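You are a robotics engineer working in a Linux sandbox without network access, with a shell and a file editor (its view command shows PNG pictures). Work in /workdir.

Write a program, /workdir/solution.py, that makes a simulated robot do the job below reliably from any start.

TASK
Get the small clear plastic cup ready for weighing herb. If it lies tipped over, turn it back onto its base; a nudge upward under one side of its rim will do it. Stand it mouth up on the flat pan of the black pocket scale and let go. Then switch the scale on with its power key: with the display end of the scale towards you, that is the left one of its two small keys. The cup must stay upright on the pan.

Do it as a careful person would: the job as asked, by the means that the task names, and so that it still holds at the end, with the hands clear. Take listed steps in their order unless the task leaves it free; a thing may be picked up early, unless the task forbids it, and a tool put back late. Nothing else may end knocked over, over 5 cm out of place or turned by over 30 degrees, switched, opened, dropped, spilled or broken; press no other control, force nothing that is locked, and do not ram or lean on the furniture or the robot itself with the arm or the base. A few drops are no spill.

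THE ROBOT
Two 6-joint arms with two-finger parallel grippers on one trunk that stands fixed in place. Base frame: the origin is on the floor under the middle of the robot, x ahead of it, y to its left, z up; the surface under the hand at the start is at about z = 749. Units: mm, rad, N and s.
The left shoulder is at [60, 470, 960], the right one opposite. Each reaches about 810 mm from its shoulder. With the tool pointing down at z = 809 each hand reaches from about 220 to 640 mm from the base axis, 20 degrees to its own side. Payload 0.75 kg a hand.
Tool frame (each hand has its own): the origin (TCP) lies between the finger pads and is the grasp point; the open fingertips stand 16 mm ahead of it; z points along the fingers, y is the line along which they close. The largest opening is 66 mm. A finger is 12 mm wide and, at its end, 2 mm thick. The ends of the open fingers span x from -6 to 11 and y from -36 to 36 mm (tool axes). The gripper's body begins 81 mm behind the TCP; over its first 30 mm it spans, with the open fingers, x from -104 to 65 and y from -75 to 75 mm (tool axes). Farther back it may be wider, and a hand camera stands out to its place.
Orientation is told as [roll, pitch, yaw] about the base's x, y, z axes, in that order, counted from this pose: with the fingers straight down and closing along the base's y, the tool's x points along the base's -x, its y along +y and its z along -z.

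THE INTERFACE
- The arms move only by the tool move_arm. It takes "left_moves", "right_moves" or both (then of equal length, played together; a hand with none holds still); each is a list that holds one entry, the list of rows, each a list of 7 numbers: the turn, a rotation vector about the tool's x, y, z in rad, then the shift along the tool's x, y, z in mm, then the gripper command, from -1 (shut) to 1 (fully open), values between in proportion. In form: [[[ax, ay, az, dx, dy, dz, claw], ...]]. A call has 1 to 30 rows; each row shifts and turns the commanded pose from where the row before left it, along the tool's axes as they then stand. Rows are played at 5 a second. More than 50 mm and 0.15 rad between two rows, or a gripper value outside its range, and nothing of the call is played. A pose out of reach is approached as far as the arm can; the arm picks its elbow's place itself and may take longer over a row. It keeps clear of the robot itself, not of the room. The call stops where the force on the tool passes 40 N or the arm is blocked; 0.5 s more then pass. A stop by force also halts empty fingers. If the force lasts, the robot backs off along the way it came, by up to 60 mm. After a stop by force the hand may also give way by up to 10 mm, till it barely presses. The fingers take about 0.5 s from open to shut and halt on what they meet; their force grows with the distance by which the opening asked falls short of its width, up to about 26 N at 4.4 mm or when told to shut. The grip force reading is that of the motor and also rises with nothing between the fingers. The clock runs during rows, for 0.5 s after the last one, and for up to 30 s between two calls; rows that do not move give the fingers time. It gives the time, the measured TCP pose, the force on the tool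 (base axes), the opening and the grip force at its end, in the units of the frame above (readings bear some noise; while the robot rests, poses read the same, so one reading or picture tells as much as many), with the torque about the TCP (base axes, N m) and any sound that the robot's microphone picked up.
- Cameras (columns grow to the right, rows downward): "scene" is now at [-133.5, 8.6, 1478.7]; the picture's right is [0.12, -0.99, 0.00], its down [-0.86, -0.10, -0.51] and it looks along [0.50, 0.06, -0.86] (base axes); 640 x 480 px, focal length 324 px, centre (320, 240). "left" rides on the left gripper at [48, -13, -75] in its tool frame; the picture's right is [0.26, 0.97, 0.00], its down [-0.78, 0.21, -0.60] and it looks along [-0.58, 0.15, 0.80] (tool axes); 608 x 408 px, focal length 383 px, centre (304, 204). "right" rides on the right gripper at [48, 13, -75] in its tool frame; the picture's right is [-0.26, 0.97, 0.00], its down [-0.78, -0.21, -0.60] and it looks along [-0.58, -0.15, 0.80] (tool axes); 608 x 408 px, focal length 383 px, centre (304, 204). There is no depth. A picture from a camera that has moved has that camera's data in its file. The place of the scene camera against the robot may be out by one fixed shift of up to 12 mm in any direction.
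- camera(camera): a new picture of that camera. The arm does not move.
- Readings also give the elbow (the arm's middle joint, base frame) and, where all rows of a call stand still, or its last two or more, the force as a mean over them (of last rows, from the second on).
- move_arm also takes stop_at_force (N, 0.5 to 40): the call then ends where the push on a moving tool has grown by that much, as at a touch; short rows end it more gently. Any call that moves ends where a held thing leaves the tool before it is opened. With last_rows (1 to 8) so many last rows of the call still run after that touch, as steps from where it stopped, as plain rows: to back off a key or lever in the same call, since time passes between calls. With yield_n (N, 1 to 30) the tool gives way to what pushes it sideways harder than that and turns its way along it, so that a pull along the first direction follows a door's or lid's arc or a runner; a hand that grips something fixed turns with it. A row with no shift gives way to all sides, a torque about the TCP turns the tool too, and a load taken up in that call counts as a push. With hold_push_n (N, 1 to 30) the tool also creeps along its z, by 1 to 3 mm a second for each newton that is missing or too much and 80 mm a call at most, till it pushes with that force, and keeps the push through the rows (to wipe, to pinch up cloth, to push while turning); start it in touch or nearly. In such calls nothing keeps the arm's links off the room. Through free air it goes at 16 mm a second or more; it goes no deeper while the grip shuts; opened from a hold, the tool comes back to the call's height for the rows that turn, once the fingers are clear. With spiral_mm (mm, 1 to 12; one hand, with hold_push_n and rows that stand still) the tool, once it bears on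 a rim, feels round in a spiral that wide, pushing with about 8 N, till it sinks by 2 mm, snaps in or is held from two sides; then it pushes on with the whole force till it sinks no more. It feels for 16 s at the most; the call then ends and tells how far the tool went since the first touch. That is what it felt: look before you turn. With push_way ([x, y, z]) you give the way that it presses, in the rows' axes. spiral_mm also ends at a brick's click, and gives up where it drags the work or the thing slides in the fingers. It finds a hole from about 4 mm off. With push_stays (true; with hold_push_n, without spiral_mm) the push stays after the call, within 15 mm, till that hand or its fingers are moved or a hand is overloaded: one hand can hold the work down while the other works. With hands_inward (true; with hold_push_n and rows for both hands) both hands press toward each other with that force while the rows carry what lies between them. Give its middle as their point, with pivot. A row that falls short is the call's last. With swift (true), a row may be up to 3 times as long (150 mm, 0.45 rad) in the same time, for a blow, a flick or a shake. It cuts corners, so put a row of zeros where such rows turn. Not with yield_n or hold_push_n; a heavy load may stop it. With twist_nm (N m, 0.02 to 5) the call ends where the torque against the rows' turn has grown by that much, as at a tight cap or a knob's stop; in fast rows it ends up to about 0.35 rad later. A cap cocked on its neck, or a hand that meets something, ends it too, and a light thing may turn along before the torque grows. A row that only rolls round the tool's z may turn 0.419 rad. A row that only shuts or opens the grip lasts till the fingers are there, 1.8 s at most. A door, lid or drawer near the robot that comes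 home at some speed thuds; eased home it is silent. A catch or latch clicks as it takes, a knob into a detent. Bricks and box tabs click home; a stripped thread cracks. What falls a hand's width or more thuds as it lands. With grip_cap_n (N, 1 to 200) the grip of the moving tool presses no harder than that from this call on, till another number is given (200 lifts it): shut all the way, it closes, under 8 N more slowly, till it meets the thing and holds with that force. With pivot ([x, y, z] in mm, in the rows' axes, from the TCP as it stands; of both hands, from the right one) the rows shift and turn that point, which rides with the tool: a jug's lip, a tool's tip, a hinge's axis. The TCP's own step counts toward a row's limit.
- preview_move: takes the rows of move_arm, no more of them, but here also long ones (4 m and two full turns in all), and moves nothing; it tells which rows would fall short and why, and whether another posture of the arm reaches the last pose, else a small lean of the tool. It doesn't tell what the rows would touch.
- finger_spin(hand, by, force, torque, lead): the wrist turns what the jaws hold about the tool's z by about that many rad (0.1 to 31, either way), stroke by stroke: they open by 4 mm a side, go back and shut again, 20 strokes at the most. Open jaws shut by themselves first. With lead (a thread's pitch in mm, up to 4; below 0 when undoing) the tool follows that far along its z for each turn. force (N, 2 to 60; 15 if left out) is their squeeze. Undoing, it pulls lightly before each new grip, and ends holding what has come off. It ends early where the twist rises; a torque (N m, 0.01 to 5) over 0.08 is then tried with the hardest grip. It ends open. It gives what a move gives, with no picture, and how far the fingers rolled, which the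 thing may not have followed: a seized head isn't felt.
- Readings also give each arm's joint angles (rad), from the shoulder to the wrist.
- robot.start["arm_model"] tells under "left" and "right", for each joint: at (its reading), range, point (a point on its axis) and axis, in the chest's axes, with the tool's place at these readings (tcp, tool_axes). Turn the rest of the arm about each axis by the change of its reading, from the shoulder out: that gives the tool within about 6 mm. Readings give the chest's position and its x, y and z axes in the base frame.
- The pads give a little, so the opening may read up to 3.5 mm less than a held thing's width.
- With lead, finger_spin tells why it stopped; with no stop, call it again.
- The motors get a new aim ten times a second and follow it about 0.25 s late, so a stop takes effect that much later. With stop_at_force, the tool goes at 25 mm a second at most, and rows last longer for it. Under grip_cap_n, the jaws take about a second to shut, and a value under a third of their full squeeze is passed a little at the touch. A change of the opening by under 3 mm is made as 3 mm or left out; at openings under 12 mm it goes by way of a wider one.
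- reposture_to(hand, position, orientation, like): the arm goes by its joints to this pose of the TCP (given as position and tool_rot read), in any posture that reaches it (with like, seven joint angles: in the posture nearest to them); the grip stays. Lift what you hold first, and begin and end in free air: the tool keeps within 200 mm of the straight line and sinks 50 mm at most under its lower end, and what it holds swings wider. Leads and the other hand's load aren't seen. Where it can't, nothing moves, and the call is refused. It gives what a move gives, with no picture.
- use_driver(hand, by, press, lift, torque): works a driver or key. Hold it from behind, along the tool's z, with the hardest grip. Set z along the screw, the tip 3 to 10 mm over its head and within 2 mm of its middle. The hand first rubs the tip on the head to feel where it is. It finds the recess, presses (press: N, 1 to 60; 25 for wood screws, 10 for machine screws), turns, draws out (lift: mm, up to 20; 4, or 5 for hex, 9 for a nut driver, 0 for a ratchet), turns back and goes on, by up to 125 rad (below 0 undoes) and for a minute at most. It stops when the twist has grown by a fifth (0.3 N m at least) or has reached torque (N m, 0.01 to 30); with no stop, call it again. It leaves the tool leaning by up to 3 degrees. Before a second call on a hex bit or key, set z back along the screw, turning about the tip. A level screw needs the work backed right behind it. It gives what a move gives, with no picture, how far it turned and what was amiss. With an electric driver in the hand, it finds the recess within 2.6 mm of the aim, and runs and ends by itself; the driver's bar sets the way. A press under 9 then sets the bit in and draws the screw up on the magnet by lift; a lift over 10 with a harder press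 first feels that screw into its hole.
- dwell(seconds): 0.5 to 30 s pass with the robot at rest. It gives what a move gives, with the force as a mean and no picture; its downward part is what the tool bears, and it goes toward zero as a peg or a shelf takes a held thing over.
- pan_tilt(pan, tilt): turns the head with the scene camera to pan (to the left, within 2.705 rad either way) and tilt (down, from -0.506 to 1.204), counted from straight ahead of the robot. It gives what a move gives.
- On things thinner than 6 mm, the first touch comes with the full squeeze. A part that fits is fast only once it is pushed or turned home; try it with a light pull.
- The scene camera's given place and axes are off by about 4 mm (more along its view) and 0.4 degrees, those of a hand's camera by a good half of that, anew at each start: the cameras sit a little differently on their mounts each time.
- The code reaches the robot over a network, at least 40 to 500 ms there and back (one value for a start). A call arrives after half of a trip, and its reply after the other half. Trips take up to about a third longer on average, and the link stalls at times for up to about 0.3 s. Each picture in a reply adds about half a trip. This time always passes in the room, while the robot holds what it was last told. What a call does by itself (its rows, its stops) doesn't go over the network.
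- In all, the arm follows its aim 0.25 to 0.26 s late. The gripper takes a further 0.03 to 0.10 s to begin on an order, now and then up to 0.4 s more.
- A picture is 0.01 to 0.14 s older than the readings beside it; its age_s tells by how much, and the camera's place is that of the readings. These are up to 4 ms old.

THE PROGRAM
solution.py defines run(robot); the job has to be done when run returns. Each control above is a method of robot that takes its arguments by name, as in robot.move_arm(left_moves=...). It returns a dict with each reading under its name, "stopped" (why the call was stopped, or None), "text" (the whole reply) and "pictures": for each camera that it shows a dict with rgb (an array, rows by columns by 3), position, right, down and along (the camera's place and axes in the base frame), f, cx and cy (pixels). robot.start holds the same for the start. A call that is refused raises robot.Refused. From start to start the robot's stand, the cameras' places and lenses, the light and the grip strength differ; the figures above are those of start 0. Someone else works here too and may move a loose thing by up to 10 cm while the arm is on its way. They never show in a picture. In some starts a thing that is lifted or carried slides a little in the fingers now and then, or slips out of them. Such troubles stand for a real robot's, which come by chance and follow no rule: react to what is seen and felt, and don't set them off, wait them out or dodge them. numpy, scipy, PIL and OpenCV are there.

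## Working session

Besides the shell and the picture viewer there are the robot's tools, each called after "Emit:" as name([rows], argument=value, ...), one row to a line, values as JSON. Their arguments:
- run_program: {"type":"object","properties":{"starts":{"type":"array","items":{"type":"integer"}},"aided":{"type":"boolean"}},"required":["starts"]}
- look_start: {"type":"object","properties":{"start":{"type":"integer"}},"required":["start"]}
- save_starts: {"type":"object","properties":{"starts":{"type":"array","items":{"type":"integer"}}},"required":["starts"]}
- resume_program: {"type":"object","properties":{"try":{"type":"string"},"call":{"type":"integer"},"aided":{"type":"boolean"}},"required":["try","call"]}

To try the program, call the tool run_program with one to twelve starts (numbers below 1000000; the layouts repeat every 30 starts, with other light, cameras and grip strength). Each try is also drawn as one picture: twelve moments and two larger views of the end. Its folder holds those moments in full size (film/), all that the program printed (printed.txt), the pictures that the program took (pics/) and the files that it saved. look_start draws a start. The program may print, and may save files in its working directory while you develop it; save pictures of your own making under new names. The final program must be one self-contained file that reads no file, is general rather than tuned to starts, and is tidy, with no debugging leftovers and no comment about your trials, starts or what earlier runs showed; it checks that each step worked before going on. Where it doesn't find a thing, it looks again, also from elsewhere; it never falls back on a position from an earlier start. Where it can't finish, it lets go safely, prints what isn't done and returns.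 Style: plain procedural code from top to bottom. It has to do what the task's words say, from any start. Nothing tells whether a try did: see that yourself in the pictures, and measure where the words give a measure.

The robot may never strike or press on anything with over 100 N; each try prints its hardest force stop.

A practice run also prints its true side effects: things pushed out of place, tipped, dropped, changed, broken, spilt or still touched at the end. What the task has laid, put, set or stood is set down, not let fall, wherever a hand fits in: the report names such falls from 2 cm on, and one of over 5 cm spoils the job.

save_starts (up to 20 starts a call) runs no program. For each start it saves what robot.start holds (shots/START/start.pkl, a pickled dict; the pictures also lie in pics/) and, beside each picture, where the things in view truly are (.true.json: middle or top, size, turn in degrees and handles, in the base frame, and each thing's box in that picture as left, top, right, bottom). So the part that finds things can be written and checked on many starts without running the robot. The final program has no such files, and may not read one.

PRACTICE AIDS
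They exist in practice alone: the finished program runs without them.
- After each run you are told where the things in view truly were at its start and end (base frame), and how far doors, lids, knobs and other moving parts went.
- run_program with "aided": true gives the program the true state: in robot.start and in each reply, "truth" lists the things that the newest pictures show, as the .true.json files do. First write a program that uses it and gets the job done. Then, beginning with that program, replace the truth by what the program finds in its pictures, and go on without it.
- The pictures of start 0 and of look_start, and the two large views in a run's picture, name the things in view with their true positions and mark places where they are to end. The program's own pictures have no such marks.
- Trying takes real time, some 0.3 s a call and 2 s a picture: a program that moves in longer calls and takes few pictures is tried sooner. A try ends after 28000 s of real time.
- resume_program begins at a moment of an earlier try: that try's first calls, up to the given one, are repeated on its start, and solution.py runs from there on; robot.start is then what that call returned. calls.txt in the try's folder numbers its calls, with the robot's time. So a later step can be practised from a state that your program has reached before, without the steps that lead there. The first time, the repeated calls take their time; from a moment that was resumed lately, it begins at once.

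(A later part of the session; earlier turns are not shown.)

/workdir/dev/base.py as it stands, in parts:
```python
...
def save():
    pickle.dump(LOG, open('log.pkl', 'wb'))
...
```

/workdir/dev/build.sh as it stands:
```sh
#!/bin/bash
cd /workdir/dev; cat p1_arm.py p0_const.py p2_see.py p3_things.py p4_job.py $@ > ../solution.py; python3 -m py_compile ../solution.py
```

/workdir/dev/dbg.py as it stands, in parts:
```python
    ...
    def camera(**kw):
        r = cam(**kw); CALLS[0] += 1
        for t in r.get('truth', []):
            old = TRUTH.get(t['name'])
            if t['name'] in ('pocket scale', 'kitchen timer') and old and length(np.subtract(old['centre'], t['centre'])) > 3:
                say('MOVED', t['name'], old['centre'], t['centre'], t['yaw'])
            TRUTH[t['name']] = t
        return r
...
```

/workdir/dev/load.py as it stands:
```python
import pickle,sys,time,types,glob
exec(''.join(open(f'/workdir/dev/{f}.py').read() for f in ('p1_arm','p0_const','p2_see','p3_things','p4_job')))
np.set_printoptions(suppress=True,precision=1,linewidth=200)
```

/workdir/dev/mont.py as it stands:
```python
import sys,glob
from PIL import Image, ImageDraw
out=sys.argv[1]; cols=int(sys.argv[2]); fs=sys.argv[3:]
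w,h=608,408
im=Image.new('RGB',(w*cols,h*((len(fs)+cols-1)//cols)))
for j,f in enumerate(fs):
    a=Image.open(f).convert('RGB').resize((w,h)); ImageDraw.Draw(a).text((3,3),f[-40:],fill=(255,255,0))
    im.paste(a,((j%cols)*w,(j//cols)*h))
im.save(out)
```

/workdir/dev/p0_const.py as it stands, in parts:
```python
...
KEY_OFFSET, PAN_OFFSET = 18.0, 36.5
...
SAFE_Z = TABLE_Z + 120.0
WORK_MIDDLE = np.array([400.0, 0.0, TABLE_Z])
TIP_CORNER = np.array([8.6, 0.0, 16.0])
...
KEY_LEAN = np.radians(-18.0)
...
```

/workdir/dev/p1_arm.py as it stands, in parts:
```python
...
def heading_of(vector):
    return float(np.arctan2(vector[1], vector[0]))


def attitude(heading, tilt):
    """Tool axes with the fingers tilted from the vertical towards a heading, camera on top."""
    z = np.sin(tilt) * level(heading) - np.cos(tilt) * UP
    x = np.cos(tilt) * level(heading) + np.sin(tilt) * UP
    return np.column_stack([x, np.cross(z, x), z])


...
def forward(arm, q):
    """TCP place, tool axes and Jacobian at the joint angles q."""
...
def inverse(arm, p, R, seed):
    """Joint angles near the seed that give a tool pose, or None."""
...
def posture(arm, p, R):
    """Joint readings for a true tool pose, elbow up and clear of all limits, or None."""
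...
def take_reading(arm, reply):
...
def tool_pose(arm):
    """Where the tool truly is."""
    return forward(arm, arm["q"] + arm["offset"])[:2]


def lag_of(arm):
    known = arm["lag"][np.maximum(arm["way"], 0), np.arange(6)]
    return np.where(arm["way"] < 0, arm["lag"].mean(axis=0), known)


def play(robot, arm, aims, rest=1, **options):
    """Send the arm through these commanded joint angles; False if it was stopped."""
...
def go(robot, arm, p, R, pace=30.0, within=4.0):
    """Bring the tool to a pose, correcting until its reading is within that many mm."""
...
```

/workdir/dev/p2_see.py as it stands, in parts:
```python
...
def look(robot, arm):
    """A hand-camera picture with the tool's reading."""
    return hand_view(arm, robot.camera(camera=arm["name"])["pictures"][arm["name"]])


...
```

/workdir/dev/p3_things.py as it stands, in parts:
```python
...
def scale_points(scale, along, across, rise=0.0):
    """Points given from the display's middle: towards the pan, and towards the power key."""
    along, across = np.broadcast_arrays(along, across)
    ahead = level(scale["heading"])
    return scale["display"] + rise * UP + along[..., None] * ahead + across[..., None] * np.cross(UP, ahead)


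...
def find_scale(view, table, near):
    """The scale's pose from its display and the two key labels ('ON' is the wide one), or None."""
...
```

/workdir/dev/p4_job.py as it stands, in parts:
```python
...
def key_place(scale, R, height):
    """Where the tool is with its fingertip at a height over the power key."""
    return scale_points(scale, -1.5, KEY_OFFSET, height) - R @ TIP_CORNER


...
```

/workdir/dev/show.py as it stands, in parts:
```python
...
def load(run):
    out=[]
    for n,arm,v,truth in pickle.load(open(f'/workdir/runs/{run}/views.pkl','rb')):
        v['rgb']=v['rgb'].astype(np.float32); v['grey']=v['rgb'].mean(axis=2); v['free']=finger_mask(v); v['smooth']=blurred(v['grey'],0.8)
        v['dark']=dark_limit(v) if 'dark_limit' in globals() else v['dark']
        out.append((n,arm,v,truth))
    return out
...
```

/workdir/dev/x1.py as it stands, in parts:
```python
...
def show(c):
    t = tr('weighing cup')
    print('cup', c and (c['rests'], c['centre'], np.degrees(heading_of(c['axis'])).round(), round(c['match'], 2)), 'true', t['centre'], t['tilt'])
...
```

```bash
cd /workdir && cat runs/012_start15/log.txt | cut -c1-220; sed -n 44,62p runs/012_start15/calls.txt | cut -c1-260; ls runs/012_start15 runs/012_start15/film; cat dev/show.py
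```

```text
[10] calibrated right [-0.   0.4 -0.5  0.6 -0.4 -1.9] 749.1 [ 0.8 -0.1  0.8]
[10] choose seek ('right', 85)
[12]   cup (([414.2,  18.6, 766.3]), -82, 0.17, 1.0, 1.0) true ([413.0, 15.0, 767.0], 80, -158.0)
[12] choose right_cup ('right', 98)
[16]   cup (([414.1,  17.9, 767.4]), -82, 0.17, 1.0, 0.72) true ([413.0, 15.0, 767.0], 80, -158.0)
[20] choose seek ('right', 85)
[23]   cup (([408.2,  52. , 767.6]), -19, 1.0, 0.94, 1.0) true ([407.0, 49.0, 766.0], 0, -113.0)
[23]   scale None true ([430.0, -100.0, 756.0], 0, -90.0)
[24] choose seek ('right', 85)
[26]   scale (([408.5, -96. , 763. ]), 0.6, False) true ([430.0, -100.0, 756.0], 0, -90.0)
[26] on pan False [-36.8 147.7 -13.9]
[26] choose move_cup ('right', 85)
[30]   cup (([408.2,  52.3, 766.3]), -67, 1.0, 0.97, 1.0) true ([407.0, 49.0, 766.0], 0, -113.0)
[33] picked [408.2  52.3 748.8] 38.2
[36]   scale (([409.1, -96.5, 763.1]), 0.8, False) true ([430.0, -100.0, 756.0], 0, -90.0)
[38]   held [ 2.8  0.  -0.7] 37.8 ([445.0, -98.0, 796.0], 1, -114.0)
[44] choose seek ('right', 85)
[47]   cup (([447.8, -96.1, 782. ]), 11, 1.0, 1.0, 1.0) true ([445.0, -99.0, 781.0], 0, -113.0)
[47]   scale (([408.7, -96.5, 763.5]), 0.7, False) true ([430.0, -100.0, 756.0], 0, -90.0)
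[47] on pan True [ 2.6 -0.1 -0.1]
[47] choose press_power_key ('right', -179)
[51]   scale (([407.6, -97.8, 761.1]), 0.3, False) true ([430.0, -100.0, 756.0], 0, -90.0)
[54] choose seek ('right', 85)
[58]   cup None true ([448.0, -20.0, 767.0], 80, -142.0)
[59] choose seek ('right', 85)
[61]   cup (([449.6, -15.8, 765.1]), 88, 0.17, 0.98, 1.0) true ([448.0, -20.0, 767.0], 80, -142.0)
[70] calibrated left [-0.   0.4 -0.3 -1.8  1.1  4.7] 748.7 [-4.5  0.7  4.9]
[70] choose right_cup ('left', -92)
[74]   cup (([451. , -12.7, 766.3]), 88, 0.17, 0.96, 0.67) true ([448.0, -20.0, 767.0], 80, -142.0)
[77] choose seek ('left', -85)
[80]   cup (([449.7, -46.1, 765.7]), 38, 1.0, 0.97, 1.0) true ([446.0, -53.0, 766.0], 0, -104.0)
[80]   scale None true ([430.0, -100.0, 756.0], 0, -90.0)
[80] choose seek ('left', -85)
[82]   scale (([410.1, -93.7, 759.3]), 1.2, True) true ([430.0, -100.0, 756.0], 0, -90.0)
[82] on pan False [  3.2  46.9 -12.1]
[82] choose move_cup ('left', -85)
[86]   cup (([449.9, -46.4, 764.8]), 26, 1.0, 0.97, 1.0) true ([446.0, -53.0, 766.0], 0, -104.0)
[93] picked [449.9 -46.4 747.3] 39.6
[97]   scale (([410.1, -93.9, 760.5]), 1.3, True) true ([430.0, -100.0, 756.0], 0, -90.0)
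[99]   held [1.6 0.3 1.9] 39.6 ([443.0, -100.0, 789.0], 0, -104.0)
[104] choose seek ('left', -85)
[107]   cup (([446.1, -93.2, 779.2]), 63, 1.0, 1.0, 1.0) true ([442.0, -100.0, 781.0], 0, -104.0)
[107]   scale (([410. , -93.9, 759.8]), 1.2, True) true ([430.0, -100.0, 756.0], 0, -90.0)
[107] on pan True [-0.4 -0.   0.8]
44 60.7 s move_arm
45 62.5 s move_arm
46 63.8 s move_arm
47 64.0 s camera
48 65.9 s move_arm
49 70.0 s move_arm
50 71.3 s move_arm
51 71.5 s camera
52 73.1 s move_arm
53 74.8 s move_arm
54 76.2 s move_arm
55 77.9 s move_arm
56 79.4 s move_arm
57 83.6 s move_arm
58 83.8 s camera
59 84.2 s camera
60 85.8 s move_arm
61 86.0 s camera
62 90.3 s move_arm
runs/012_start15:
calls.txt
film
film.png
log.txt
pics
printed.txt
solution.py
views.pkl

runs/012_start15/film:
00_0s.png
01_7s.png
02_24s.png
03_33s.png
04_45s.png
05_62s.png
06_76s.png
07_90s.png
08_104s.png
09_119s.png
10_141s.png
11_154s.png
exec(open('/workdir/dev/load.py').read())
from PIL import Image, ImageDraw
def load(run):
    out=[]
    for n,arm,v,truth in pickle.load(open(f'/workdir/runs/{run}/views.pkl','rb')):
        v['rgb']=v['rgb'].astype(np.float32); v['grey']=v['rgb'].mean(axis=2); v['free']=finger_mask(v); v['smooth']=blurred(v['grey'],0.8)
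        v['dark']=dark_limit(v) if 'dark_limit' in globals() else v['dark']
        out.append((n,arm,v,truth))
    return out
def sheet(items,path='/tmp/m.png',cols=3):
    W=Image.new('RGB',(608*cols,408*((len(items)+cols-1)//cols)))
    for i,(im,label) in enumerate(items):
        im=Image.fromarray(im.astype(np.uint8)); ImageDraw.Draw(im).text((4,4),label,fill=(255,255,0)); W.paste(im,((i%cols)*608,(i//cols)*408))
    W.save(path)
def marked(v,cup=None):
    im=np.ascontiguousarray(v['rgb'].astype(np.uint8))
    cs=cv2.findContours((v['free']>0).astype(np.uint8),cv2.RETR_LIST,cv2.CHAIN_APPROX_NONE)[0]
    cv2.drawContours(im,cs,-1,(0,120,255),1)
    if cup:
        for p in project(v,cup_rings(cup)): cv2.circle(im,tuple(int(round(x)) for x in p),1,(255,0,0),-1)
    return im
if __name__=='__main__':
    items=[]
    for spec in sys.argv[1:]:
        run,ns=spec.split(':'); ns=[int(x) for x in ns.split(',')]
        for n,arm,v,truth in load(run):
            if n in ns: items.append((marked(v),f'{run} {n} dark {v["dark"]:.0f}'))
    sheet(items)
```

```bash
cd /workdir && cat dev/load.py; cat > /tmp/sim.py <<'E'
exec(open('/workdir/dev/show.py').read().split("if __name__")[0])
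np.set_printoptions(suppress=True,precision=2,linewidth=200)
for run,a,b in (('012_start15',51,58),('012_start20',None,None),('012_start16',None,None)):
    V=load(run)
    if a is None:
        print([v[0] for v in V])
        # find the press view
        for i,(n,arm,v,t) in enumerate(V):
            if v['width']<5 and abs(heading_of(v['R'][:,0]))>2.3: a=n;b=V[i+1][0];break
    A=[v for v in V if v[0]==a][0]; B=[v for v in V if v[0]==b][0]
    arm=A[1]; p,R=tool_pose(arm)
    q0=inverse(arm,np.array([p[0],p[1],SAFE_Z]),R,arm['q']+arm['offset'])
    q1=B[1]['q']+arm['offset']
    print(run,a,b,q0,q1)
    for s in np.linspace(0,1,11):
        pp,RR,_=forward(arm,q0+(q1-q0)*s)
        print('  ',pp,RR[:,2], (pp+16*RR[:,2])[2])
E
python3 /tmp/sim.py
```

```text
import pickle,sys,time,types,glob
exec(''.join(open(f'/workdir/dev/{f}.py').read() for f in ('p1_arm','p0_const','p2_see','p3_things','p4_job')))
np.set_printoptions(suppress=True,precision=1,linewidth=200)
012_start15 51 58 [ 0.93  0.57  1.42 -0.3   0.98  1.06] [0.53 0.46 1.71 0.76 0.74 1.68]
   [410.31 -77.33 869.  ] [ 0.31  0.01 -0.95] 853.7840988931804
   [408.83 -84.81 862.78] [ 0.24  0.05 -0.97] 847.260522799935
   [407.87 -91.25 858.36] [ 0.18  0.09 -0.98] 842.6830550019106
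   [407.74 -96.82 855.65] [ 0.12  0.15 -0.98] 839.9483614387459
   [ 408.7  -101.76  854.53] [ 0.08  0.21 -0.97] 838.9254751291601
   [ 410.97 -106.35  854.84] [ 0.04  0.27 -0.96] 839.4590748248344
   [ 414.69 -110.88  856.44] [ 0.02  0.34 -0.94] 841.3731490444466
   [ 419.93 -115.67  859.14] [ 0.01  0.4  -0.92] 844.474966148508
   [ 426.73 -121.04  862.74] [ 0.01  0.46 -0.89] 848.5592660740543
   [ 435.01 -127.29  867.07] [ 0.03  0.52 -0.85] 853.41258610508
   [ 444.68 -134.74  871.9 ] [ 0.05  0.57 -0.82] 858.8176316619799
[4, 6, 8, 10, 12, 16, 22, 25, 29, 35, 37, 44, 48, 56, 59, 62, 64, 66, 68, 72, 79, 83, 91, 93, 102]
012_start20 48 56 [ 0.94  0.58  1.4  -0.3   0.99  1.07] [0.55 0.47 1.7  0.76 0.74 1.69]
   [409.97 -73.03 869.  ] [ 0.31  0.01 -0.95] 853.7945183051708
   [408.23 -80.35 862.52] [ 0.24  0.05 -0.97] 847.0079492596392
   [407.01 -86.64 857.88] [ 0.18  0.09 -0.98] 842.1971204698362
   [406.62 -92.07 854.96] [ 0.12  0.15 -0.98] 839.2557646629195
   [407.32 -96.87 853.65] [ 0.07  0.21 -0.98] 838.0488640590348
   [ 409.32 -101.31  853.8 ] [ 0.04  0.27 -0.96] 838.4161082329431
   [ 412.79 -105.69  855.25] [ 0.02  0.34 -0.94] 840.1757649083307
   [ 417.8  -110.32  857.79] [ 0.    0.4  -0.92] 843.1288779916433
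   [ 424.38 -115.52  861.25] [ 0.01  0.46 -0.89] 847.0637015512708
   [ 432.48 -121.6   865.42] [ 0.02  0.52 -0.85] 851.7602748346039
   [ 441.97 -128.86  870.08] [ 0.05  0.57 -0.82] 856.995041851698
[4, 6, 8, 10, 12, 16, 23, 26, 32, 41, 43, 51, 55, 62]
012_start16 55 62 [ 1.07  0.61  1.35 -0.32  1.05  1.22] [0.69 0.42 1.78 0.77 0.63 1.78]
   [360.82 -31.31 869.  ] [ 0.32  0.   -0.95] 853.8181248682599
   [358.13 -37.88 862.05] [ 0.24  0.05 -0.97] 846.5232900162807
   [356.02 -43.5  857.23] [ 0.17  0.1  -0.98] 841.5265266499471
   [354.92 -48.37 854.37] [ 0.11  0.16 -0.98] 838.6529379736926
   [355.16 -52.75 853.27] [ 0.06  0.22 -0.97] 837.680301142588
   [357.   -56.96 853.69] [ 0.02  0.28 -0.96] 838.346896617478
   [360.61 -61.35 855.36] [-0.    0.35 -0.94] 840.3602932290893
   [366.06 -66.31 857.98] [-0.01  0.41 -0.91] 843.4068186464723
   [373.32 -72.23 861.26] [-0.    0.47 -0.88] 847.1614275519539
   [382.26 -79.49 864.9 ] [ 0.02  0.53 -0.85] 851.297671199272
   [392.63 -88.43 868.59] [ 0.05  0.57 -0.82] 855.4974723857956
```

View /workdir/runs/012_start15/film.png

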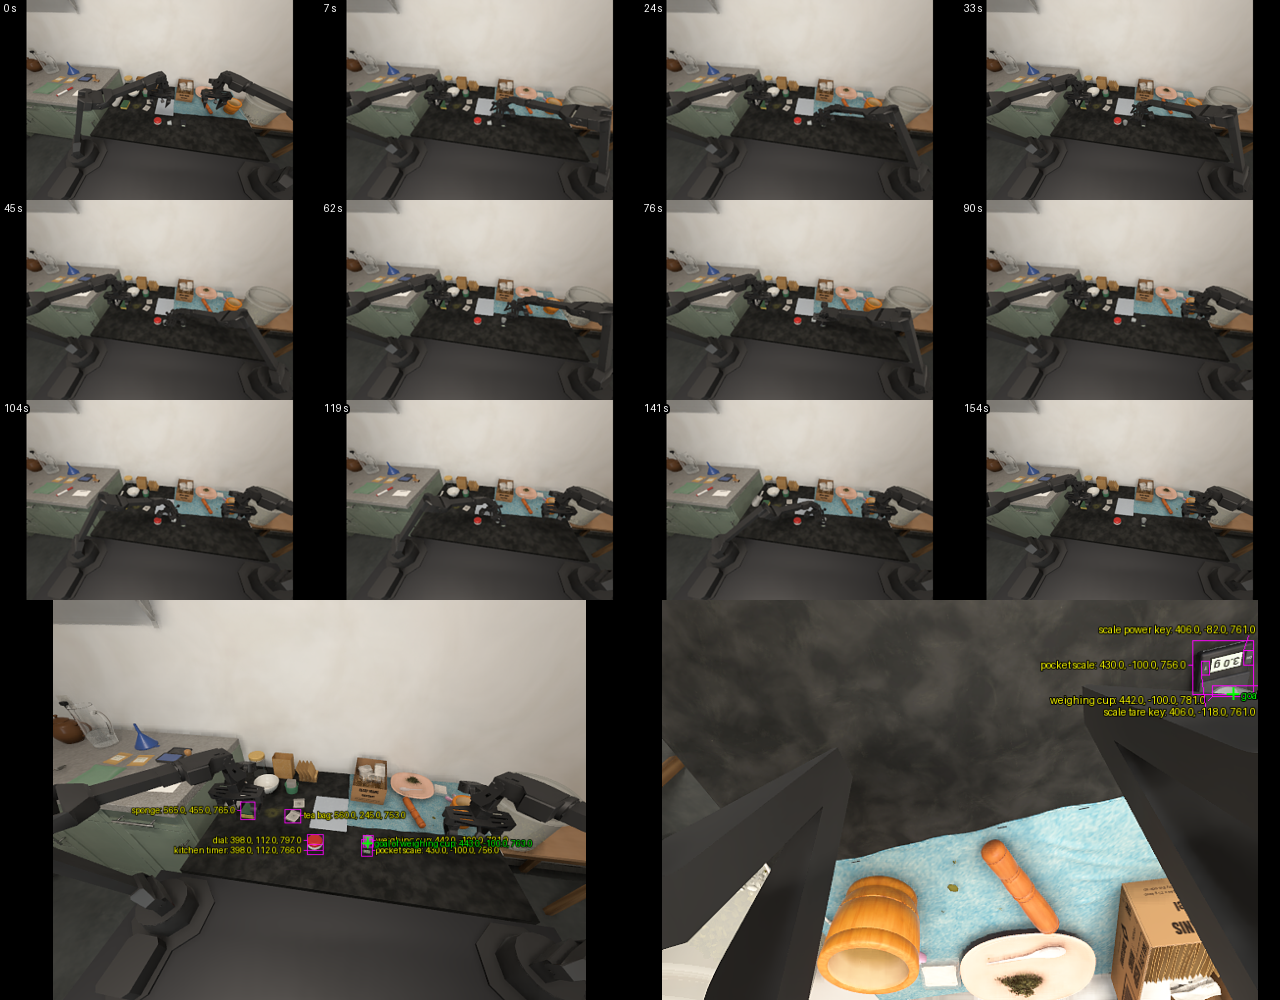

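```bash
cd /workdir && cp solution.py /tmp/solution_keep.py && cat > solution.py <<'E'
def run(robot):
    for c in ("scene","right"):
        r = robot.camera(camera=c)
        for t in r.get("truth", []):
            if t["name"] in ("weighing cup","kitchen timer"): print(c, t["name"], t.get("centre"), t.get("tilt"))
    print(robot.start["right_position"], robot.start["right_gripper_width"])
E
```

```text
(no output)
```

Emit:
resume_program(try="012_start15", call=54, aided=true)

```text
start 15: the program ran to its end; ended at 77 s after 2 calls; force stops 0; side effects: none; picture: runs/013_start15/film.png
truly, at the start (base frame, mm): weighing cup middle [413.0, 15.0, 767.0], turned -158.0 degrees; scale pan top [443.0, -100.0, 763.0], turned -90.0 degrees; scale power key middle [406.0, -82.0, 761.0], slid to -0.0 (shut 0.0, open 1.0); dial middle [400.0, 110.0, 797.0], turned to -0.0 degrees (shut 0.0, open 355.0); kitchen timer middle [400.0, 110.0, 766.0], turned -90.0 degrees; scale tare key middle [406.0, -118.0, 761.0], slid to -0.0 (shut 0.0, open 1.0); pocket scale middle [430.0, -100.0, 756.0], turned -90.0 degrees; tea bag middle [560.0, 245.0, 753.0]; spare plastic liner sheet middle [615.0, 71.0, 749.0], its own corners [[505.0, 156.0, 749.0], [505.0, -14.0, 749.0], [725.0, -13.0, 750.0], [725.0, 156.0, 749.0]], 100% lying open; wooden pestle middle [663.0, -323.0, 766.0], turned 16.0 degrees; tea bag middle [650.0, 235.0, 753.0]
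truly, at the end (base frame, mm): weighing cup middle [448.0, -20.0, 767.0], turned -142.0 degrees; scale pan top [443.0, -100.0, 763.0], turned -90.0 degrees; scale power key middle [406.0, -82.0, 761.0], slid to -0.0 (shut 0.0, open 1.0); scale tare key middle [406.0, -118.0, 761.0], slid to -0.0 (shut 0.0, open 1.0); pocket scale middle [430.0, -100.0, 756.0], turned -90.0 degrees; dial middle [400.0, 110.0, 797.0], turned to -0.0 degrees (shut 0.0, open 355.0); kitchen timer middle [400.0, 110.0, 766.0], turned -90.0 degrees; spare plastic liner sheet middle [615.0, 71.0, 749.0], its own corners [[505.0, 156.0, 749.0], [505.0, -14.0, 749.0], [725.0, -13.0, 750.0], [725.0, 156.0, 749.0]], 100% lying open; wooden pestle middle [663.0, -323.0, 766.0], turned 16.0 degrees; sealed sachet middle [769.0, -78.0, 797.0], turned -94.0 degrees; sealed sachet middle [770.0, -82.0, 796.0], turned -94.0 degrees; sealed sachet middle [769.0, -74.0, 795.0], turned -94.0 degrees; sealed sachet middle [770.0, -61.0, 797.0], turned -94.0 degrees; sealed sachet middle [771.0, -70.0, 796.0], turned -94.0 degrees; sealed sachet middle [771.0, -65.0, 796.0], turned -94.0 degrees; sealed sachet middle [770.0, -57.0, 797.0], turned -94.0 degrees
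truly, parts that move: scale power key slides from 0 (shut) to 1 (open) mm: -0 at the start, -0 to 1 on the way, -0 at the end; dial turns from 0 (shut) to 355 (open) degrees: -0 at the start, -0 to -0 on the way, -0 at the end; scale tare key slides from 0 (shut) to 1 (open) mm: -0 at the start, -0 to -0 on the way, -0 at the end
scene weighing cup [448.0, -20.0, 767.0] 80
scene kitchen timer [400.0, 110.0, 766.0] 0
right weighing cup [448.0, -20.0, 767.0] 80
right kitchen timer [400.0, 110.0, 766.0] 0
[410.2, -83.3, 808.3] 0.0
```

Emit:
resume_program(try="012_start15", call=55, aided=true)

```text
start 15: the program ran to its end; ended at 79 s after 2 calls; force stops 0; side effects: none; picture: runs/014_start15/film.png
truly, at the start (base frame, mm): weighing cup middle [413.0, 15.0, 767.0], turned -158.0 degrees; scale pan top [443.0, -100.0, 763.0], turned -90.0 degrees; scale power key middle [406.0, -82.0, 761.0], slid to -0.0 (shut 0.0, open 1.0); dial middle [400.0, 110.0, 797.0], turned to -0.0 degrees (shut 0.0, open 355.0); kitchen timer middle [400.0, 110.0, 766.0], turned -90.0 degrees; scale tare key middle [406.0, -118.0, 761.0], slid to -0.0 (shut 0.0, open 1.0); pocket scale middle [430.0, -100.0, 756.0], turned -90.0 degrees; tea bag middle [560.0, 245.0, 753.0]; spare plastic liner sheet middle [615.0, 71.0, 749.0], its own corners [[505.0, 156.0, 749.0], [505.0, -14.0, 749.0], [725.0, -13.0, 750.0], [725.0, 156.0, 749.0]], 100% lying open; wooden pestle middle [663.0, -323.0, 766.0], turned 16.0 degrees; tea bag middle [650.0, 235.0, 753.0]
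truly, at the end (base frame, mm): weighing cup middle [448.0, -20.0, 767.0], turned -142.0 degrees; scale pan top [443.0, -100.0, 763.0], turned -90.0 degrees; scale power key middle [406.0, -82.0, 761.0], slid to -0.0 (shut 0.0, open 1.0); scale tare key middle [406.0, -118.0, 761.0], slid to -0.0 (shut 0.0, open 1.0); pocket scale middle [430.0, -100.0, 756.0], turned -90.0 degrees; dial middle [400.0, 110.0, 797.0], turned to -0.0 degrees (shut 0.0, open 355.0); kitchen timer middle [400.0, 110.0, 766.0], turned -90.0 degrees; spare plastic liner sheet middle [615.0, 71.0, 749.0], its own corners [[505.0, 156.0, 749.0], [505.0, -14.0, 749.0], [725.0, -13.0, 750.0], [725.0, 156.0, 749.0]], 100% lying open; wooden pestle middle [663.0, -323.0, 766.0], turned 16.0 degrees; tea bag middle [560.0, 245.0, 753.0]; sponge middle [565.0, 455.0, 765.0]; tea bag middle [650.0, 235.0, 753.0]; cardboard box middle [843.0, -114.0, 799.0], turned -94.0 degrees
truly, parts that move: scale power key slides from 0 (shut) to 1 (open) mm: -0 at the start, -0 to -0 on the way, -0 at the end; dial turns from 0 (shut) to 355 (open) degrees: -0 at the start, -0 to -0 on the way, -0 at the end; scale tare key slides from 0 (shut) to 1 (open) mm: -0 at the start, -0 to -0 on the way, -0 at the end
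scene weighing cup [448.0, -20.0, 767.0] 80
scene kitchen timer [400.0, 110.0, 766.0] 0
right weighing cup [448.0, -20.0, 767.0] 80
right kitchen timer [400.0, 110.0, 766.0] 0
[410.1, -83.6, 808.9] 65.9
```

Emit:
resume_program(try="012_start15", call=52, aided=true)

```text
start 15: the program ran to its end; ended at 74 s after 2 calls; force stops 0; side effects: none; picture: runs/015_start15/film.png
truly, at the start (base frame, mm): weighing cup middle [413.0, 15.0, 767.0], turned -158.0 degrees; scale pan top [443.0, -100.0, 763.0], turned -90.0 degrees; scale power key middle [406.0, -82.0, 761.0], slid to -0.0 (shut 0.0, open 1.0); dial middle [400.0, 110.0, 797.0], turned to -0.0 degrees (shut 0.0, open 355.0); kitchen timer middle [400.0, 110.0, 766.0], turned -90.0 degrees; scale tare key middle [406.0, -118.0, 761.0], slid to -0.0 (shut 0.0, open 1.0); pocket scale middle [430.0, -100.0, 756.0], turned -90.0 degrees; tea bag middle [560.0, 245.0, 753.0]; spare plastic liner sheet middle [615.0, 71.0, 749.0], its own corners [[505.0, 156.0, 749.0], [505.0, -14.0, 749.0], [725.0, -13.0, 750.0], [725.0, 156.0, 749.0]], 100% lying open; wooden pestle middle [663.0, -323.0, 766.0], turned 16.0 degrees; tea bag middle [650.0, 235.0, 753.0]
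truly, at the end (base frame, mm): weighing cup middle [445.0, -99.0, 781.0], turned -113.0 degrees; scale pan top [443.0, -100.0, 763.0], turned -90.0 degrees; scale power key middle [406.0, -82.0, 761.0], slid to -0.0 (shut 0.0, open 1.0); pocket scale middle [430.0, -100.0, 756.0], turned -90.0 degrees; scale tare key middle [406.0, -118.0, 761.0], slid to -0.0 (shut 0.0, open 1.0); dial middle [400.0, 110.0, 797.0], turned to -0.0 degrees (shut 0.0, open 355.0); kitchen timer middle [400.0, 110.0, 766.0], turned -90.0 degrees; spare plastic liner sheet middle [615.0, 71.0, 749.0], its own corners [[505.0, 156.0, 749.0], [505.0, -14.0, 749.0], [725.0, -13.0, 750.0], [725.0, 156.0, 749.0]], 100% lying open; wooden pestle middle [663.0, -323.0, 766.0], turned 16.0 degrees; sealed sachet middle [769.0, -78.0, 797.0], turned -94.0 degrees; sealed sachet middle [769.0, -74.0, 795.0], turned -94.0 degrees; sealed sachet middle [770.0, -82.0, 796.0], turned -94.0 degrees; tea bag middle [560.0, 245.0, 753.0]; sealed sachet middle [770.0, -61.0, 797.0], turned -94.0 degrees; sealed sachet middle [771.0, -70.0, 796.0], turned -94.0 degrees; sealed sachet middle [771.0, -65.0, 796.0], turned -94.0 degrees
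truly, parts that move: scale power key slides from 0 (shut) to 1 (open) mm: -0 at the start, -0 to -0 on the way, -0 at the end; dial turns from 0 (shut) to 355 (open) degrees: -0 at the start, -0 to -0 on the way, -0 at the end; scale tare key slides from 0 (shut) to 1 (open) mm: -0 at the start, -0 to -0 on the way, -0 at the end
scene weighing cup [445.0, -99.0, 781.0] 0
scene kitchen timer [400.0, 110.0, 766.0] 0
right weighing cup [445.0, -99.0, 781.0] 0
right kitchen timer [400.0, 110.0, 766.0] 0
[408.5, -83.0, 789.5] 0.0
```

```bash
cd /workdir && python3 dev/show.py 012_start15:47,51 012_start20:44,48 012_start16:51,55
```

```text
(no output)
```

View /tmp/m.png

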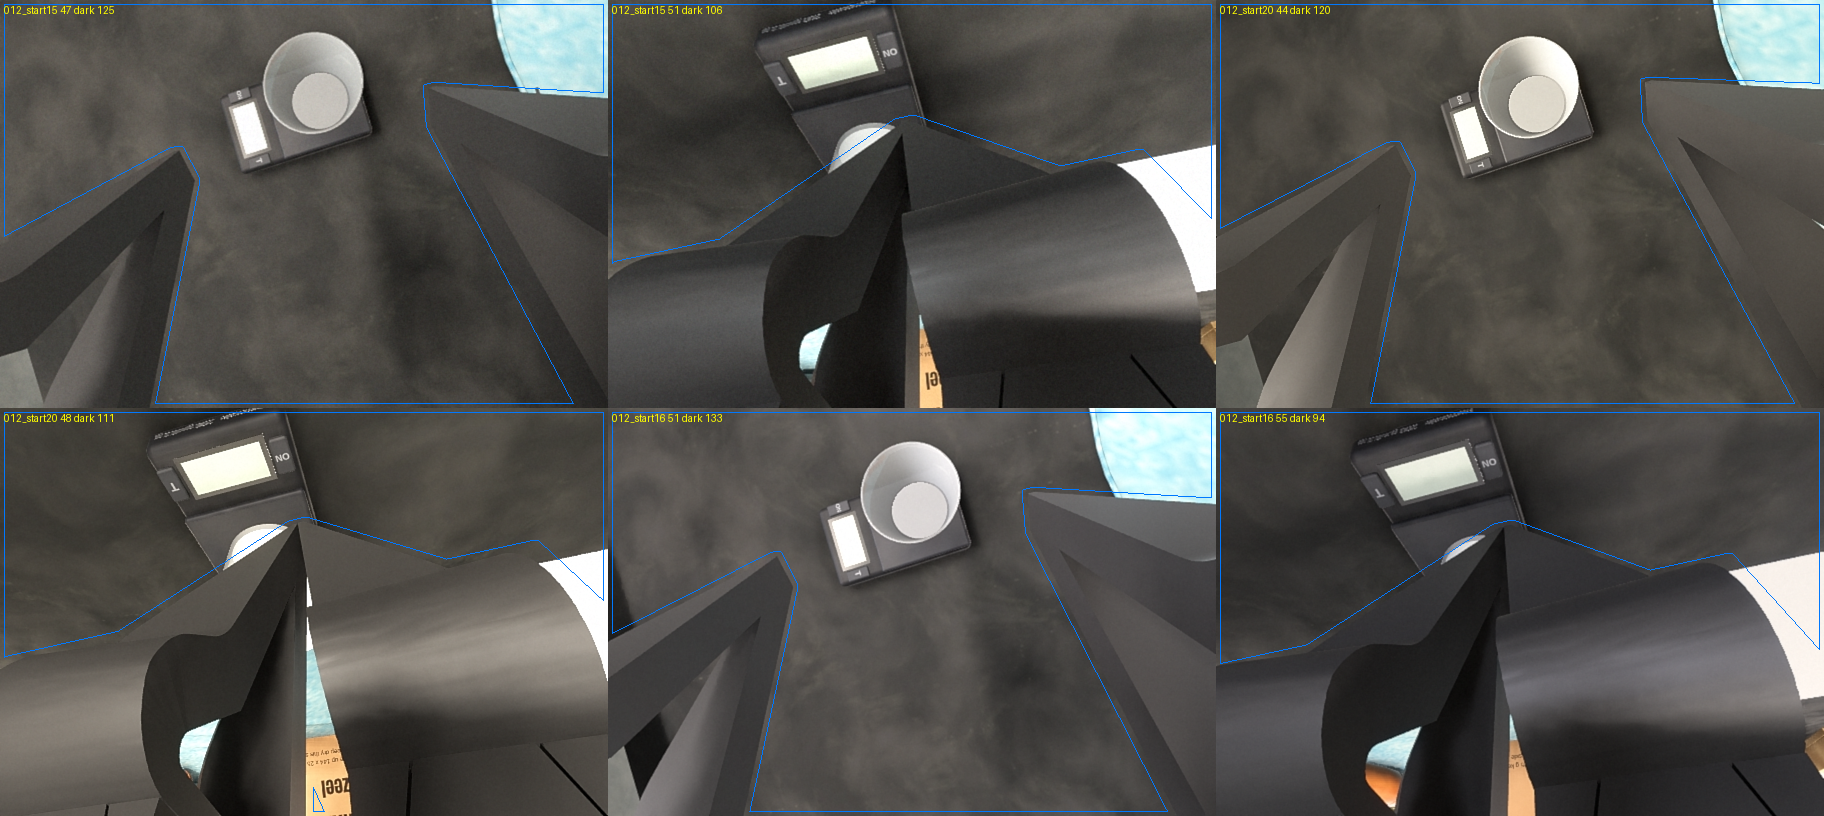

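Emit:
resume_program(try="012_start15", call=53, aided=true)

```text
start 15: the program ran to its end; ended at 76 s after 2 calls; force stops 0; side effects: scale power is still touched; picture: runs/016_start15/film.png
truly, at the start (base frame, mm): weighing cup middle [413.0, 15.0, 767.0], turned -158.0 degrees; scale pan top [443.0, -100.0, 763.0], turned -90.0 degrees; scale power key middle [406.0, -82.0, 761.0], slid to -0.0 (shut 0.0, open 1.0); dial middle [400.0, 110.0, 797.0], turned to -0.0 degrees (shut 0.0, open 355.0); kitchen timer middle [400.0, 110.0, 766.0], turned -90.0 degrees; scale tare key middle [406.0, -118.0, 761.0], slid to -0.0 (shut 0.0, open 1.0); pocket scale middle [430.0, -100.0, 756.0], turned -90.0 degrees; tea bag middle [560.0, 245.0, 753.0]; spare plastic liner sheet middle [615.0, 71.0, 749.0], its own corners [[505.0, 156.0, 749.0], [505.0, -14.0, 749.0], [725.0, -13.0, 750.0], [725.0, 156.0, 749.0]], 100% lying open; wooden pestle middle [663.0, -323.0, 766.0], turned 16.0 degrees; tea bag middle [650.0, 235.0, 753.0]
truly, at the end (base frame, mm): weighing cup middle [448.0, -20.0, 767.0], turned -142.0 degrees; scale pan top [443.0, -93.0, 770.0], turned -90.0 degrees; scale power key middle [406.0, -78.0, 760.0], slid to 1.0 (shut 0.0, open 1.0); scale tare key middle [406.0, -111.0, 774.0], slid to -0.0 (shut 0.0, open 1.0); pocket scale middle [430.0, -96.0, 763.0], turned -90.0 degrees; kitchen timer middle [400.0, 110.0, 766.0], turned -90.0 degrees; dial middle [400.0, 110.0, 797.0], turned to -0.0 degrees (shut 0.0, open 355.0); spare plastic liner sheet middle [615.0, 71.0, 749.0], its own corners [[505.0, 156.0, 749.0], [505.0, -14.0, 749.0], [725.0, -13.0, 750.0], [725.0, 156.0, 749.0]], 100% lying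 open; wooden pestle middle [663.0, -323.0, 766.0], turned 16.0 degrees; tea bag middle [560.0, 245.0, 753.0]; tea bag middle [650.0, 235.0, 753.0]; sponge middle [565.0, 455.0, 765.0]; cardboard box middle [843.0, -114.0, 799.0], turned -94.0 degrees
truly, parts that move: scale power key slides from 0 (shut) to 1 (open) mm: -0 at the start, -0 to 1 on the way, 1 at the end; dial turns from 0 (shut) to 355 (open) degrees: -0 at the start, -0 to -0 on the way, -0 at the end; scale tare key slides from 0 (shut) to 1 (open) mm: -0 at the start, -0 to -0 on the way, -0 at the end
scene weighing cup [448.0, -20.0, 767.0] 78
scene kitchen timer [400.0, 110.0, 766.0] 0
right weighing cup [448.0, -20.0, 767.0] 80
right kitchen timer [400.0, 110.0, 766.0] 0
[408.9, -79.4, 780.1] 0.0
```

```bash
cd /workdir && ls runs/013_start15/pics runs/015_start15/pics runs/016_start15/pics; python3 dev/mont.py /tmp/m.png 3 runs/015_start15/pics/*right.png runs/016_start15/pics/*right.png runs/013_start15/pics/*right.png runs/015_start15/pics/*scene.png runs/016_start15/pics/*scene.png runs/013_start15/pics/*scene.png
```

```text
runs/013_start15/pics:
069_scene.json
069_scene.png
070_right.json
070_right.png

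runs/015_start15/pics:
066_scene.json
066_scene.png
067_right.json
067_right.png

runs/016_start15/pics:
068_scene.json
068_scene.png
069_right.json
069_right.png
```

View /tmp/m.png

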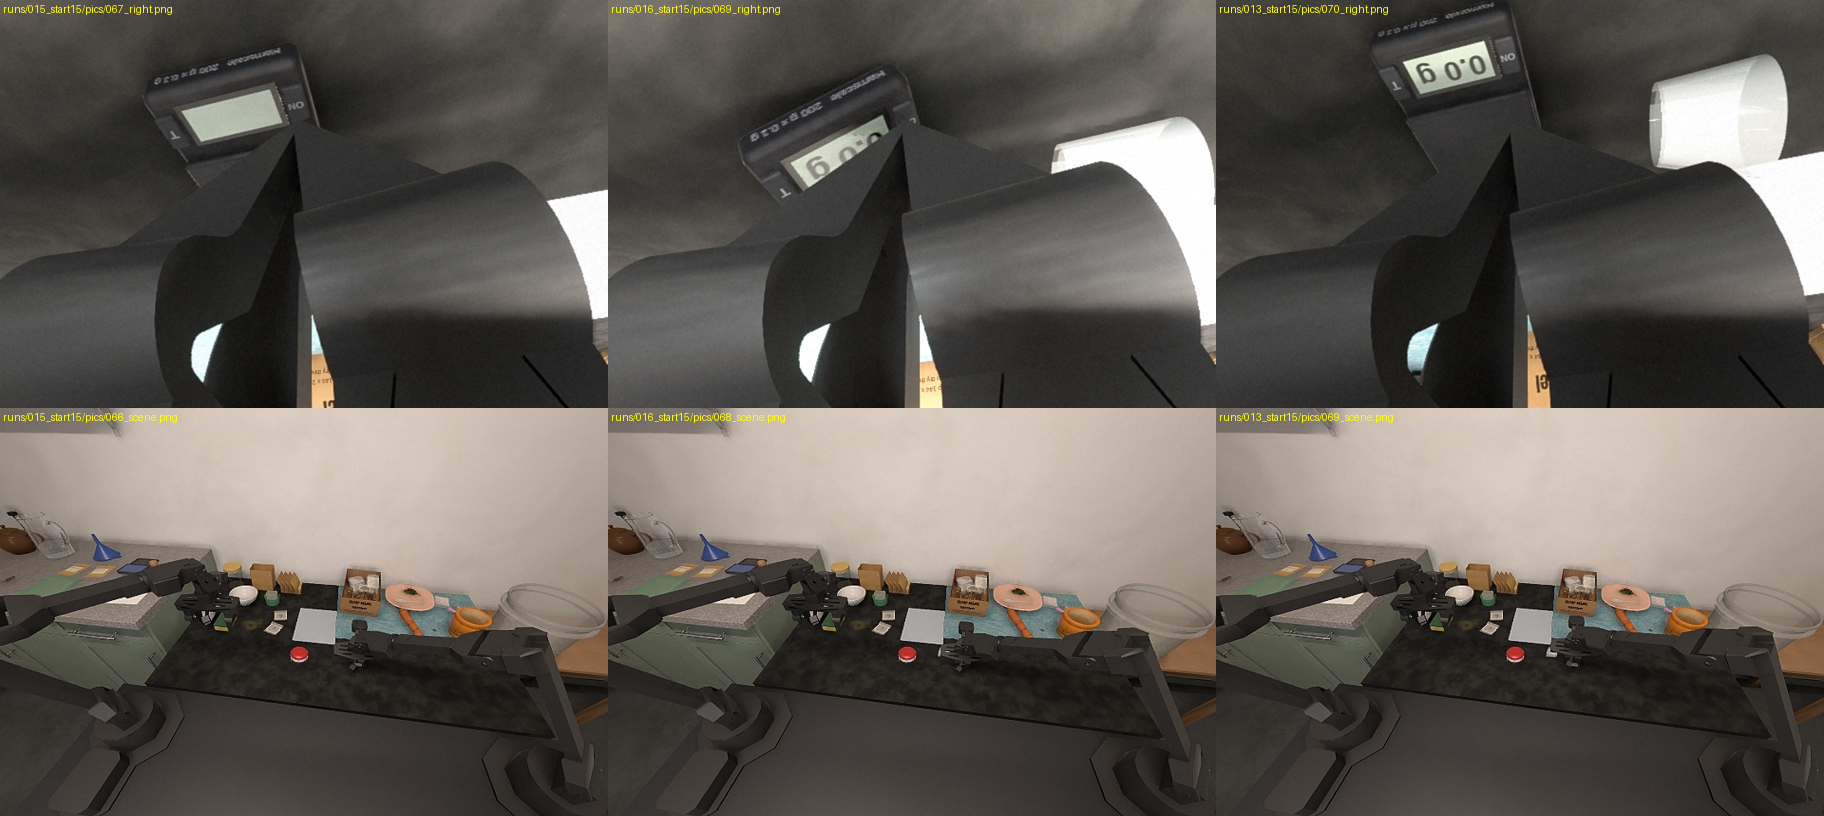

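```bash
cd /workdir && python3 -c "
from PIL import Image
a=Image.open('runs/015_start15/pics/067_right.png').crop((130,30,350,190)).resize((880,640),Image.LANCZOS)
b=Image.open('runs/016_start15/pics/069_right.png').crop((120,50,340,210)).resize((880,640),Image.LANCZOS)
W=Image.new('RGB',(1760,640));W.paste(a,(0,0));W.paste(b,(880,0));W=W.point(lambda v:int(255*(v/255)**0.6));W.save('/tmp/m.png')"; ls shots | head -3; python3 - <<'E'
import json,glob
f=glob.glob('/workdir/shots/4/pics/*scene.true.json')[0]
for t in json.load(open(f)) if isinstance(json.load(open(f)),list) else json.load(open(f))['things']:
    if 'scale' in t['name']: print(t)
E
```

```text
0
1
10
{'name': 'scale pan', 'top': [392.0, -50.0, 763.0], 'size': [43.0, 47.0], 'yaw': -90.0}
{'name': 'scale power key', 'centre': [356.0, -32.0, 761.0], 'handles': [[356.0, -32.0, 762.0]], 'moves': 'slides', 'axis': [0.0, 0.0, -1.0], 'now': -0.0, 'shut_open': [0.0, 1.0]}
{'name': 'scale tare key', 'centre': [356.0, -68.0, 761.0], 'handles': [[356.0, -68.0, 762.0]], 'moves': 'slides', 'axis': [0.0, 0.0, -1.0], 'now': -0.0, 'shut_open': [0.0, 1.0]}
{'name': 'pocket scale', 'centre': [380.0, -50.0, 756.0], 'size': [44.0, 73.0, 14.0], 'yaw': -90.0, 'tilt': 0, 'foot_top_z': [749.0, 763.0], 'box': [336, 209, 348, 227]}
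```

View /tmp/m.png

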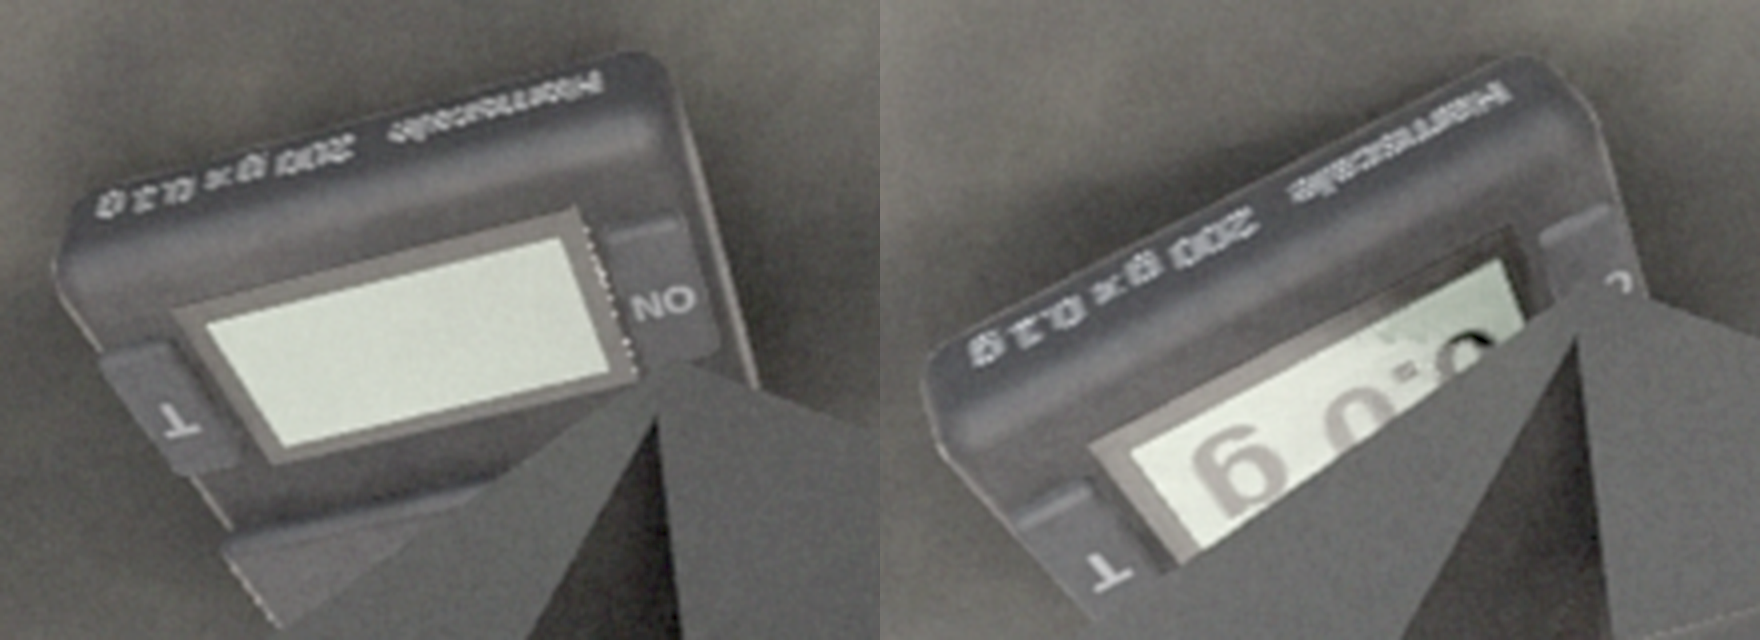

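```bash
cd /workdir && cat > dev/exp.py <<'E'

import pickle
np.set_printoptions(suppress=True, precision=1, linewidth=200)
def restore(robot, run, call):
    n, arm, v, truth = [v for v in pickle.load(open(f'/workdir/runs/{run}/views.pkl', 'rb')) if v[0] == call][0]
    arm['way'] = np.full(6, -1)
    return arm
DATA = []
def spy(robot, arm):
    mv = robot.move_arm
    def move_arm(**kw):
        r = mv(**kw)
        a = dict(arm); take_reading(a, r)
        qc = inverse(arm, *arm['aim'], a['q'])
        DATA.append((qc, a['q'], np.array(r[arm['name'] + '_ft_force']), np.array(r[arm['name'] + '_ft_torque']), forward(arm, a['q'])[2]))
        return r
    robot.move_arm = move_arm
def tell(robot, arm, label, scale):
    r = robot.camera(camera=arm['name'])
    T = {t['name']: t for t in r['truth']}
    p, R = tool_pose(arm)
    tip = p + R @ TIP_CORNER - scale_points(scale, 0.0, KEY_OFFSET)
    qc, q, f, t, J = DATA[-1]
    print(label, 'tip', tip, 'lag', 1000 * (qc - q), 'F', f, 'key', T['scale power key']['now'], 'tilt', T['pocket scale']['tilt'], T['pocket scale']['centre'])
def run(robot):
    arm = restore(robot, '012_start15', 51)
    spy(robot, arm)
    R = tool_pose(arm)[1]
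    seen = find_scale(look(robot, arm), arm['table'], WORK_MIDDLE)
    R = attitude(seen['heading'] + np.pi, KEY_LEAN)
    go(robot, arm, key_place(seen, R, 8.0), R, 10.0, 1.5)
    tell(robot, arm, 8, seen)
    q0 = arm['q']
    lag = lag_of(arm)
    for z in (4, 2, 0, -2, -4, -6, -8):
        play(robot, arm, [posture(arm, key_place(seen, R, z), R) + lag])
        tell(robot, arm, z, seen)
    go(robot, arm, key_place(seen, R, 28.0), R, 15.0, 10.0)
    for k in range(14):
        d = np.random.default_rng(k).normal(size=6) * 0.03
        play(robot, arm, [posture(arm, key_place(seen, R, 90.0), R) + d], rest=3)
    pickle.dump(DATA, open('data.pkl', 'wb'))
E
dev/build.sh exp.py
```

```text
(no output)
```

Emit:
resume_program(try="012_start15", call=51, aided=true)

```text
start 15: the program ran to its end; ended at 111 s after 35 calls; force stops 0; side effects: none; picture: runs/017_start15/film.png
truly, at the start (base frame, mm): weighing cup middle [413.0, 15.0, 767.0], turned -158.0 degrees; scale pan top [443.0, -100.0, 763.0], turned -90.0 degrees; scale power key middle [406.0, -82.0, 761.0], slid to -0.0 (shut 0.0, open 1.0); dial middle [400.0, 110.0, 797.0], turned to -0.0 degrees (shut 0.0, open 355.0); kitchen timer middle [400.0, 110.0, 766.0], turned -90.0 degrees; scale tare key middle [406.0, -118.0, 761.0], slid to -0.0 (shut 0.0, open 1.0); pocket scale middle [430.0, -100.0, 756.0], turned -90.0 degrees; tea bag middle [560.0, 245.0, 753.0]; spare plastic liner sheet middle [615.0, 71.0, 749.0], its own corners [[505.0, 156.0, 749.0], [505.0, -14.0, 749.0], [725.0, -13.0, 750.0], [725.0, 156.0, 749.0]], 100% lying open; wooden pestle middle [663.0, -323.0, 766.0], turned 16.0 degrees; tea bag middle [650.0, 235.0, 753.0]
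truly, at the end (base frame, mm): weighing cup middle [445.0, -99.0, 781.0], turned -113.0 degrees; scale pan top [443.0, -100.0, 763.0], turned -90.0 degrees; scale power key middle [406.0, -82.0, 761.0], slid to -0.0 (shut 0.0, open 1.0); scale tare key middle [406.0, -118.0, 761.0], slid to -0.0 (shut 0.0, open 1.0); pocket scale middle [430.0, -100.0, 756.0], turned -90.0 degrees; dial middle [400.0, 110.0, 797.0], turned to -0.0 degrees (shut 0.0, open 355.0); kitchen timer middle [400.0, 110.0, 766.0], turned -90.0 degrees; spare plastic liner sheet middle [615.0, 71.0, 749.0], its own corners [[505.0, 156.0, 749.0], [505.0, -14.0, 749.0], [725.0, -13.0, 750.0], [725.0, 156.0, 749.0]], 100% lying open; tea bag middle [560.0, 245.0, 753.0]; wooden pestle middle [663.0, -323.0, 766.0], turned 16.0 degrees; sponge middle [565.0, 455.0, 765.0]; sealed sachet middle [769.0, -78.0, 797.0], turned -94.0 degrees; sealed sachet middle [770.0, -82.0, 796.0], turned -94.0 degrees; sealed sachet middle [769.0, -74.0, 795.0], turned -94.0 degrees; sealed sachet middle [770.0, -61.0, 797.0], turned -94.0 degrees; sealed sachet middle [770.0, -57.0, 797.0], turned -94.0 degrees
truly, parts that move: scale power key slides from 0 (shut) to 1 (open) mm: -0 at the start, -0 to -0 on the way, -0 at the end; dial turns from 0 (shut) to 355 (open) degrees: -0 at the start, -0 to -0 on the way, -0 at the end; scale tare key slides from 0 (shut) to 1 (open) mm: -0 at the start, -0 to -0 on the way, -0 at the end
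8 tip [-2.  -0.4  7.1] lag [ -0.1 -24.3  11.6   5.2  -8.6 -13.6] F [10.3 13.4 -4.7] key -0.0 tilt 0 [430.0, -100.0, 756.0]
4 tip [-1.4  1.   6.9] lag [  0.2 -17.5  11.    1.1  -8.4   1.1] F [ 8.8 12.5 -1.9] key -0.0 tilt 0 [430.0, -100.0, 756.0]
2 tip [-1.3  1.5  6.9] lag [  0.5 -12.6   9.2  -0.9  -7.1   3.6] F [ 8.1 10.4 -0.5] key -0.0 tilt 0 [430.0, -100.0, 756.0]
0 tip [-1.5  1.9  6.9] lag [-0.5 -7.9  7.6 -0.2 -7.6  3. ] F [ 6.2  9.4 -0.4] key -0.0 tilt 0 [430.0, -100.0, 756.0]
-2 tip [-1.3  2.3  6.8] lag [ 0.3 -3.8  6.8 -3.3 -7.5  7.7] F [3.1 5.4 1.8] key -0.0 tilt 0 [430.0, -100.0, 756.0]
-4 tip [-0.5  2.6  6.5] lag [ 0.8 -0.8  7.7 -3.1 -8.6  8.1] F [0.8 0.6 3.3] key -0.0 tilt 0 [430.0, -100.0, 756.0]
-6 tip [-0.1  3.4  6.5] lag [ 0.6  3.2  7.1 -2.3 -7.3  7.2] F [0.1 0.2 3.8] key -0.0 tilt 0 [430.0, -100.0, 756.0]
-8 tip [0.4 3.8 6.4] lag [ 0.8  7.1  6.5 -2.4 -7.2  7.4] F [-1.6 -1.5  5.5] key -0.0 tilt 0 [430.0, -100.0, 756.0]
```

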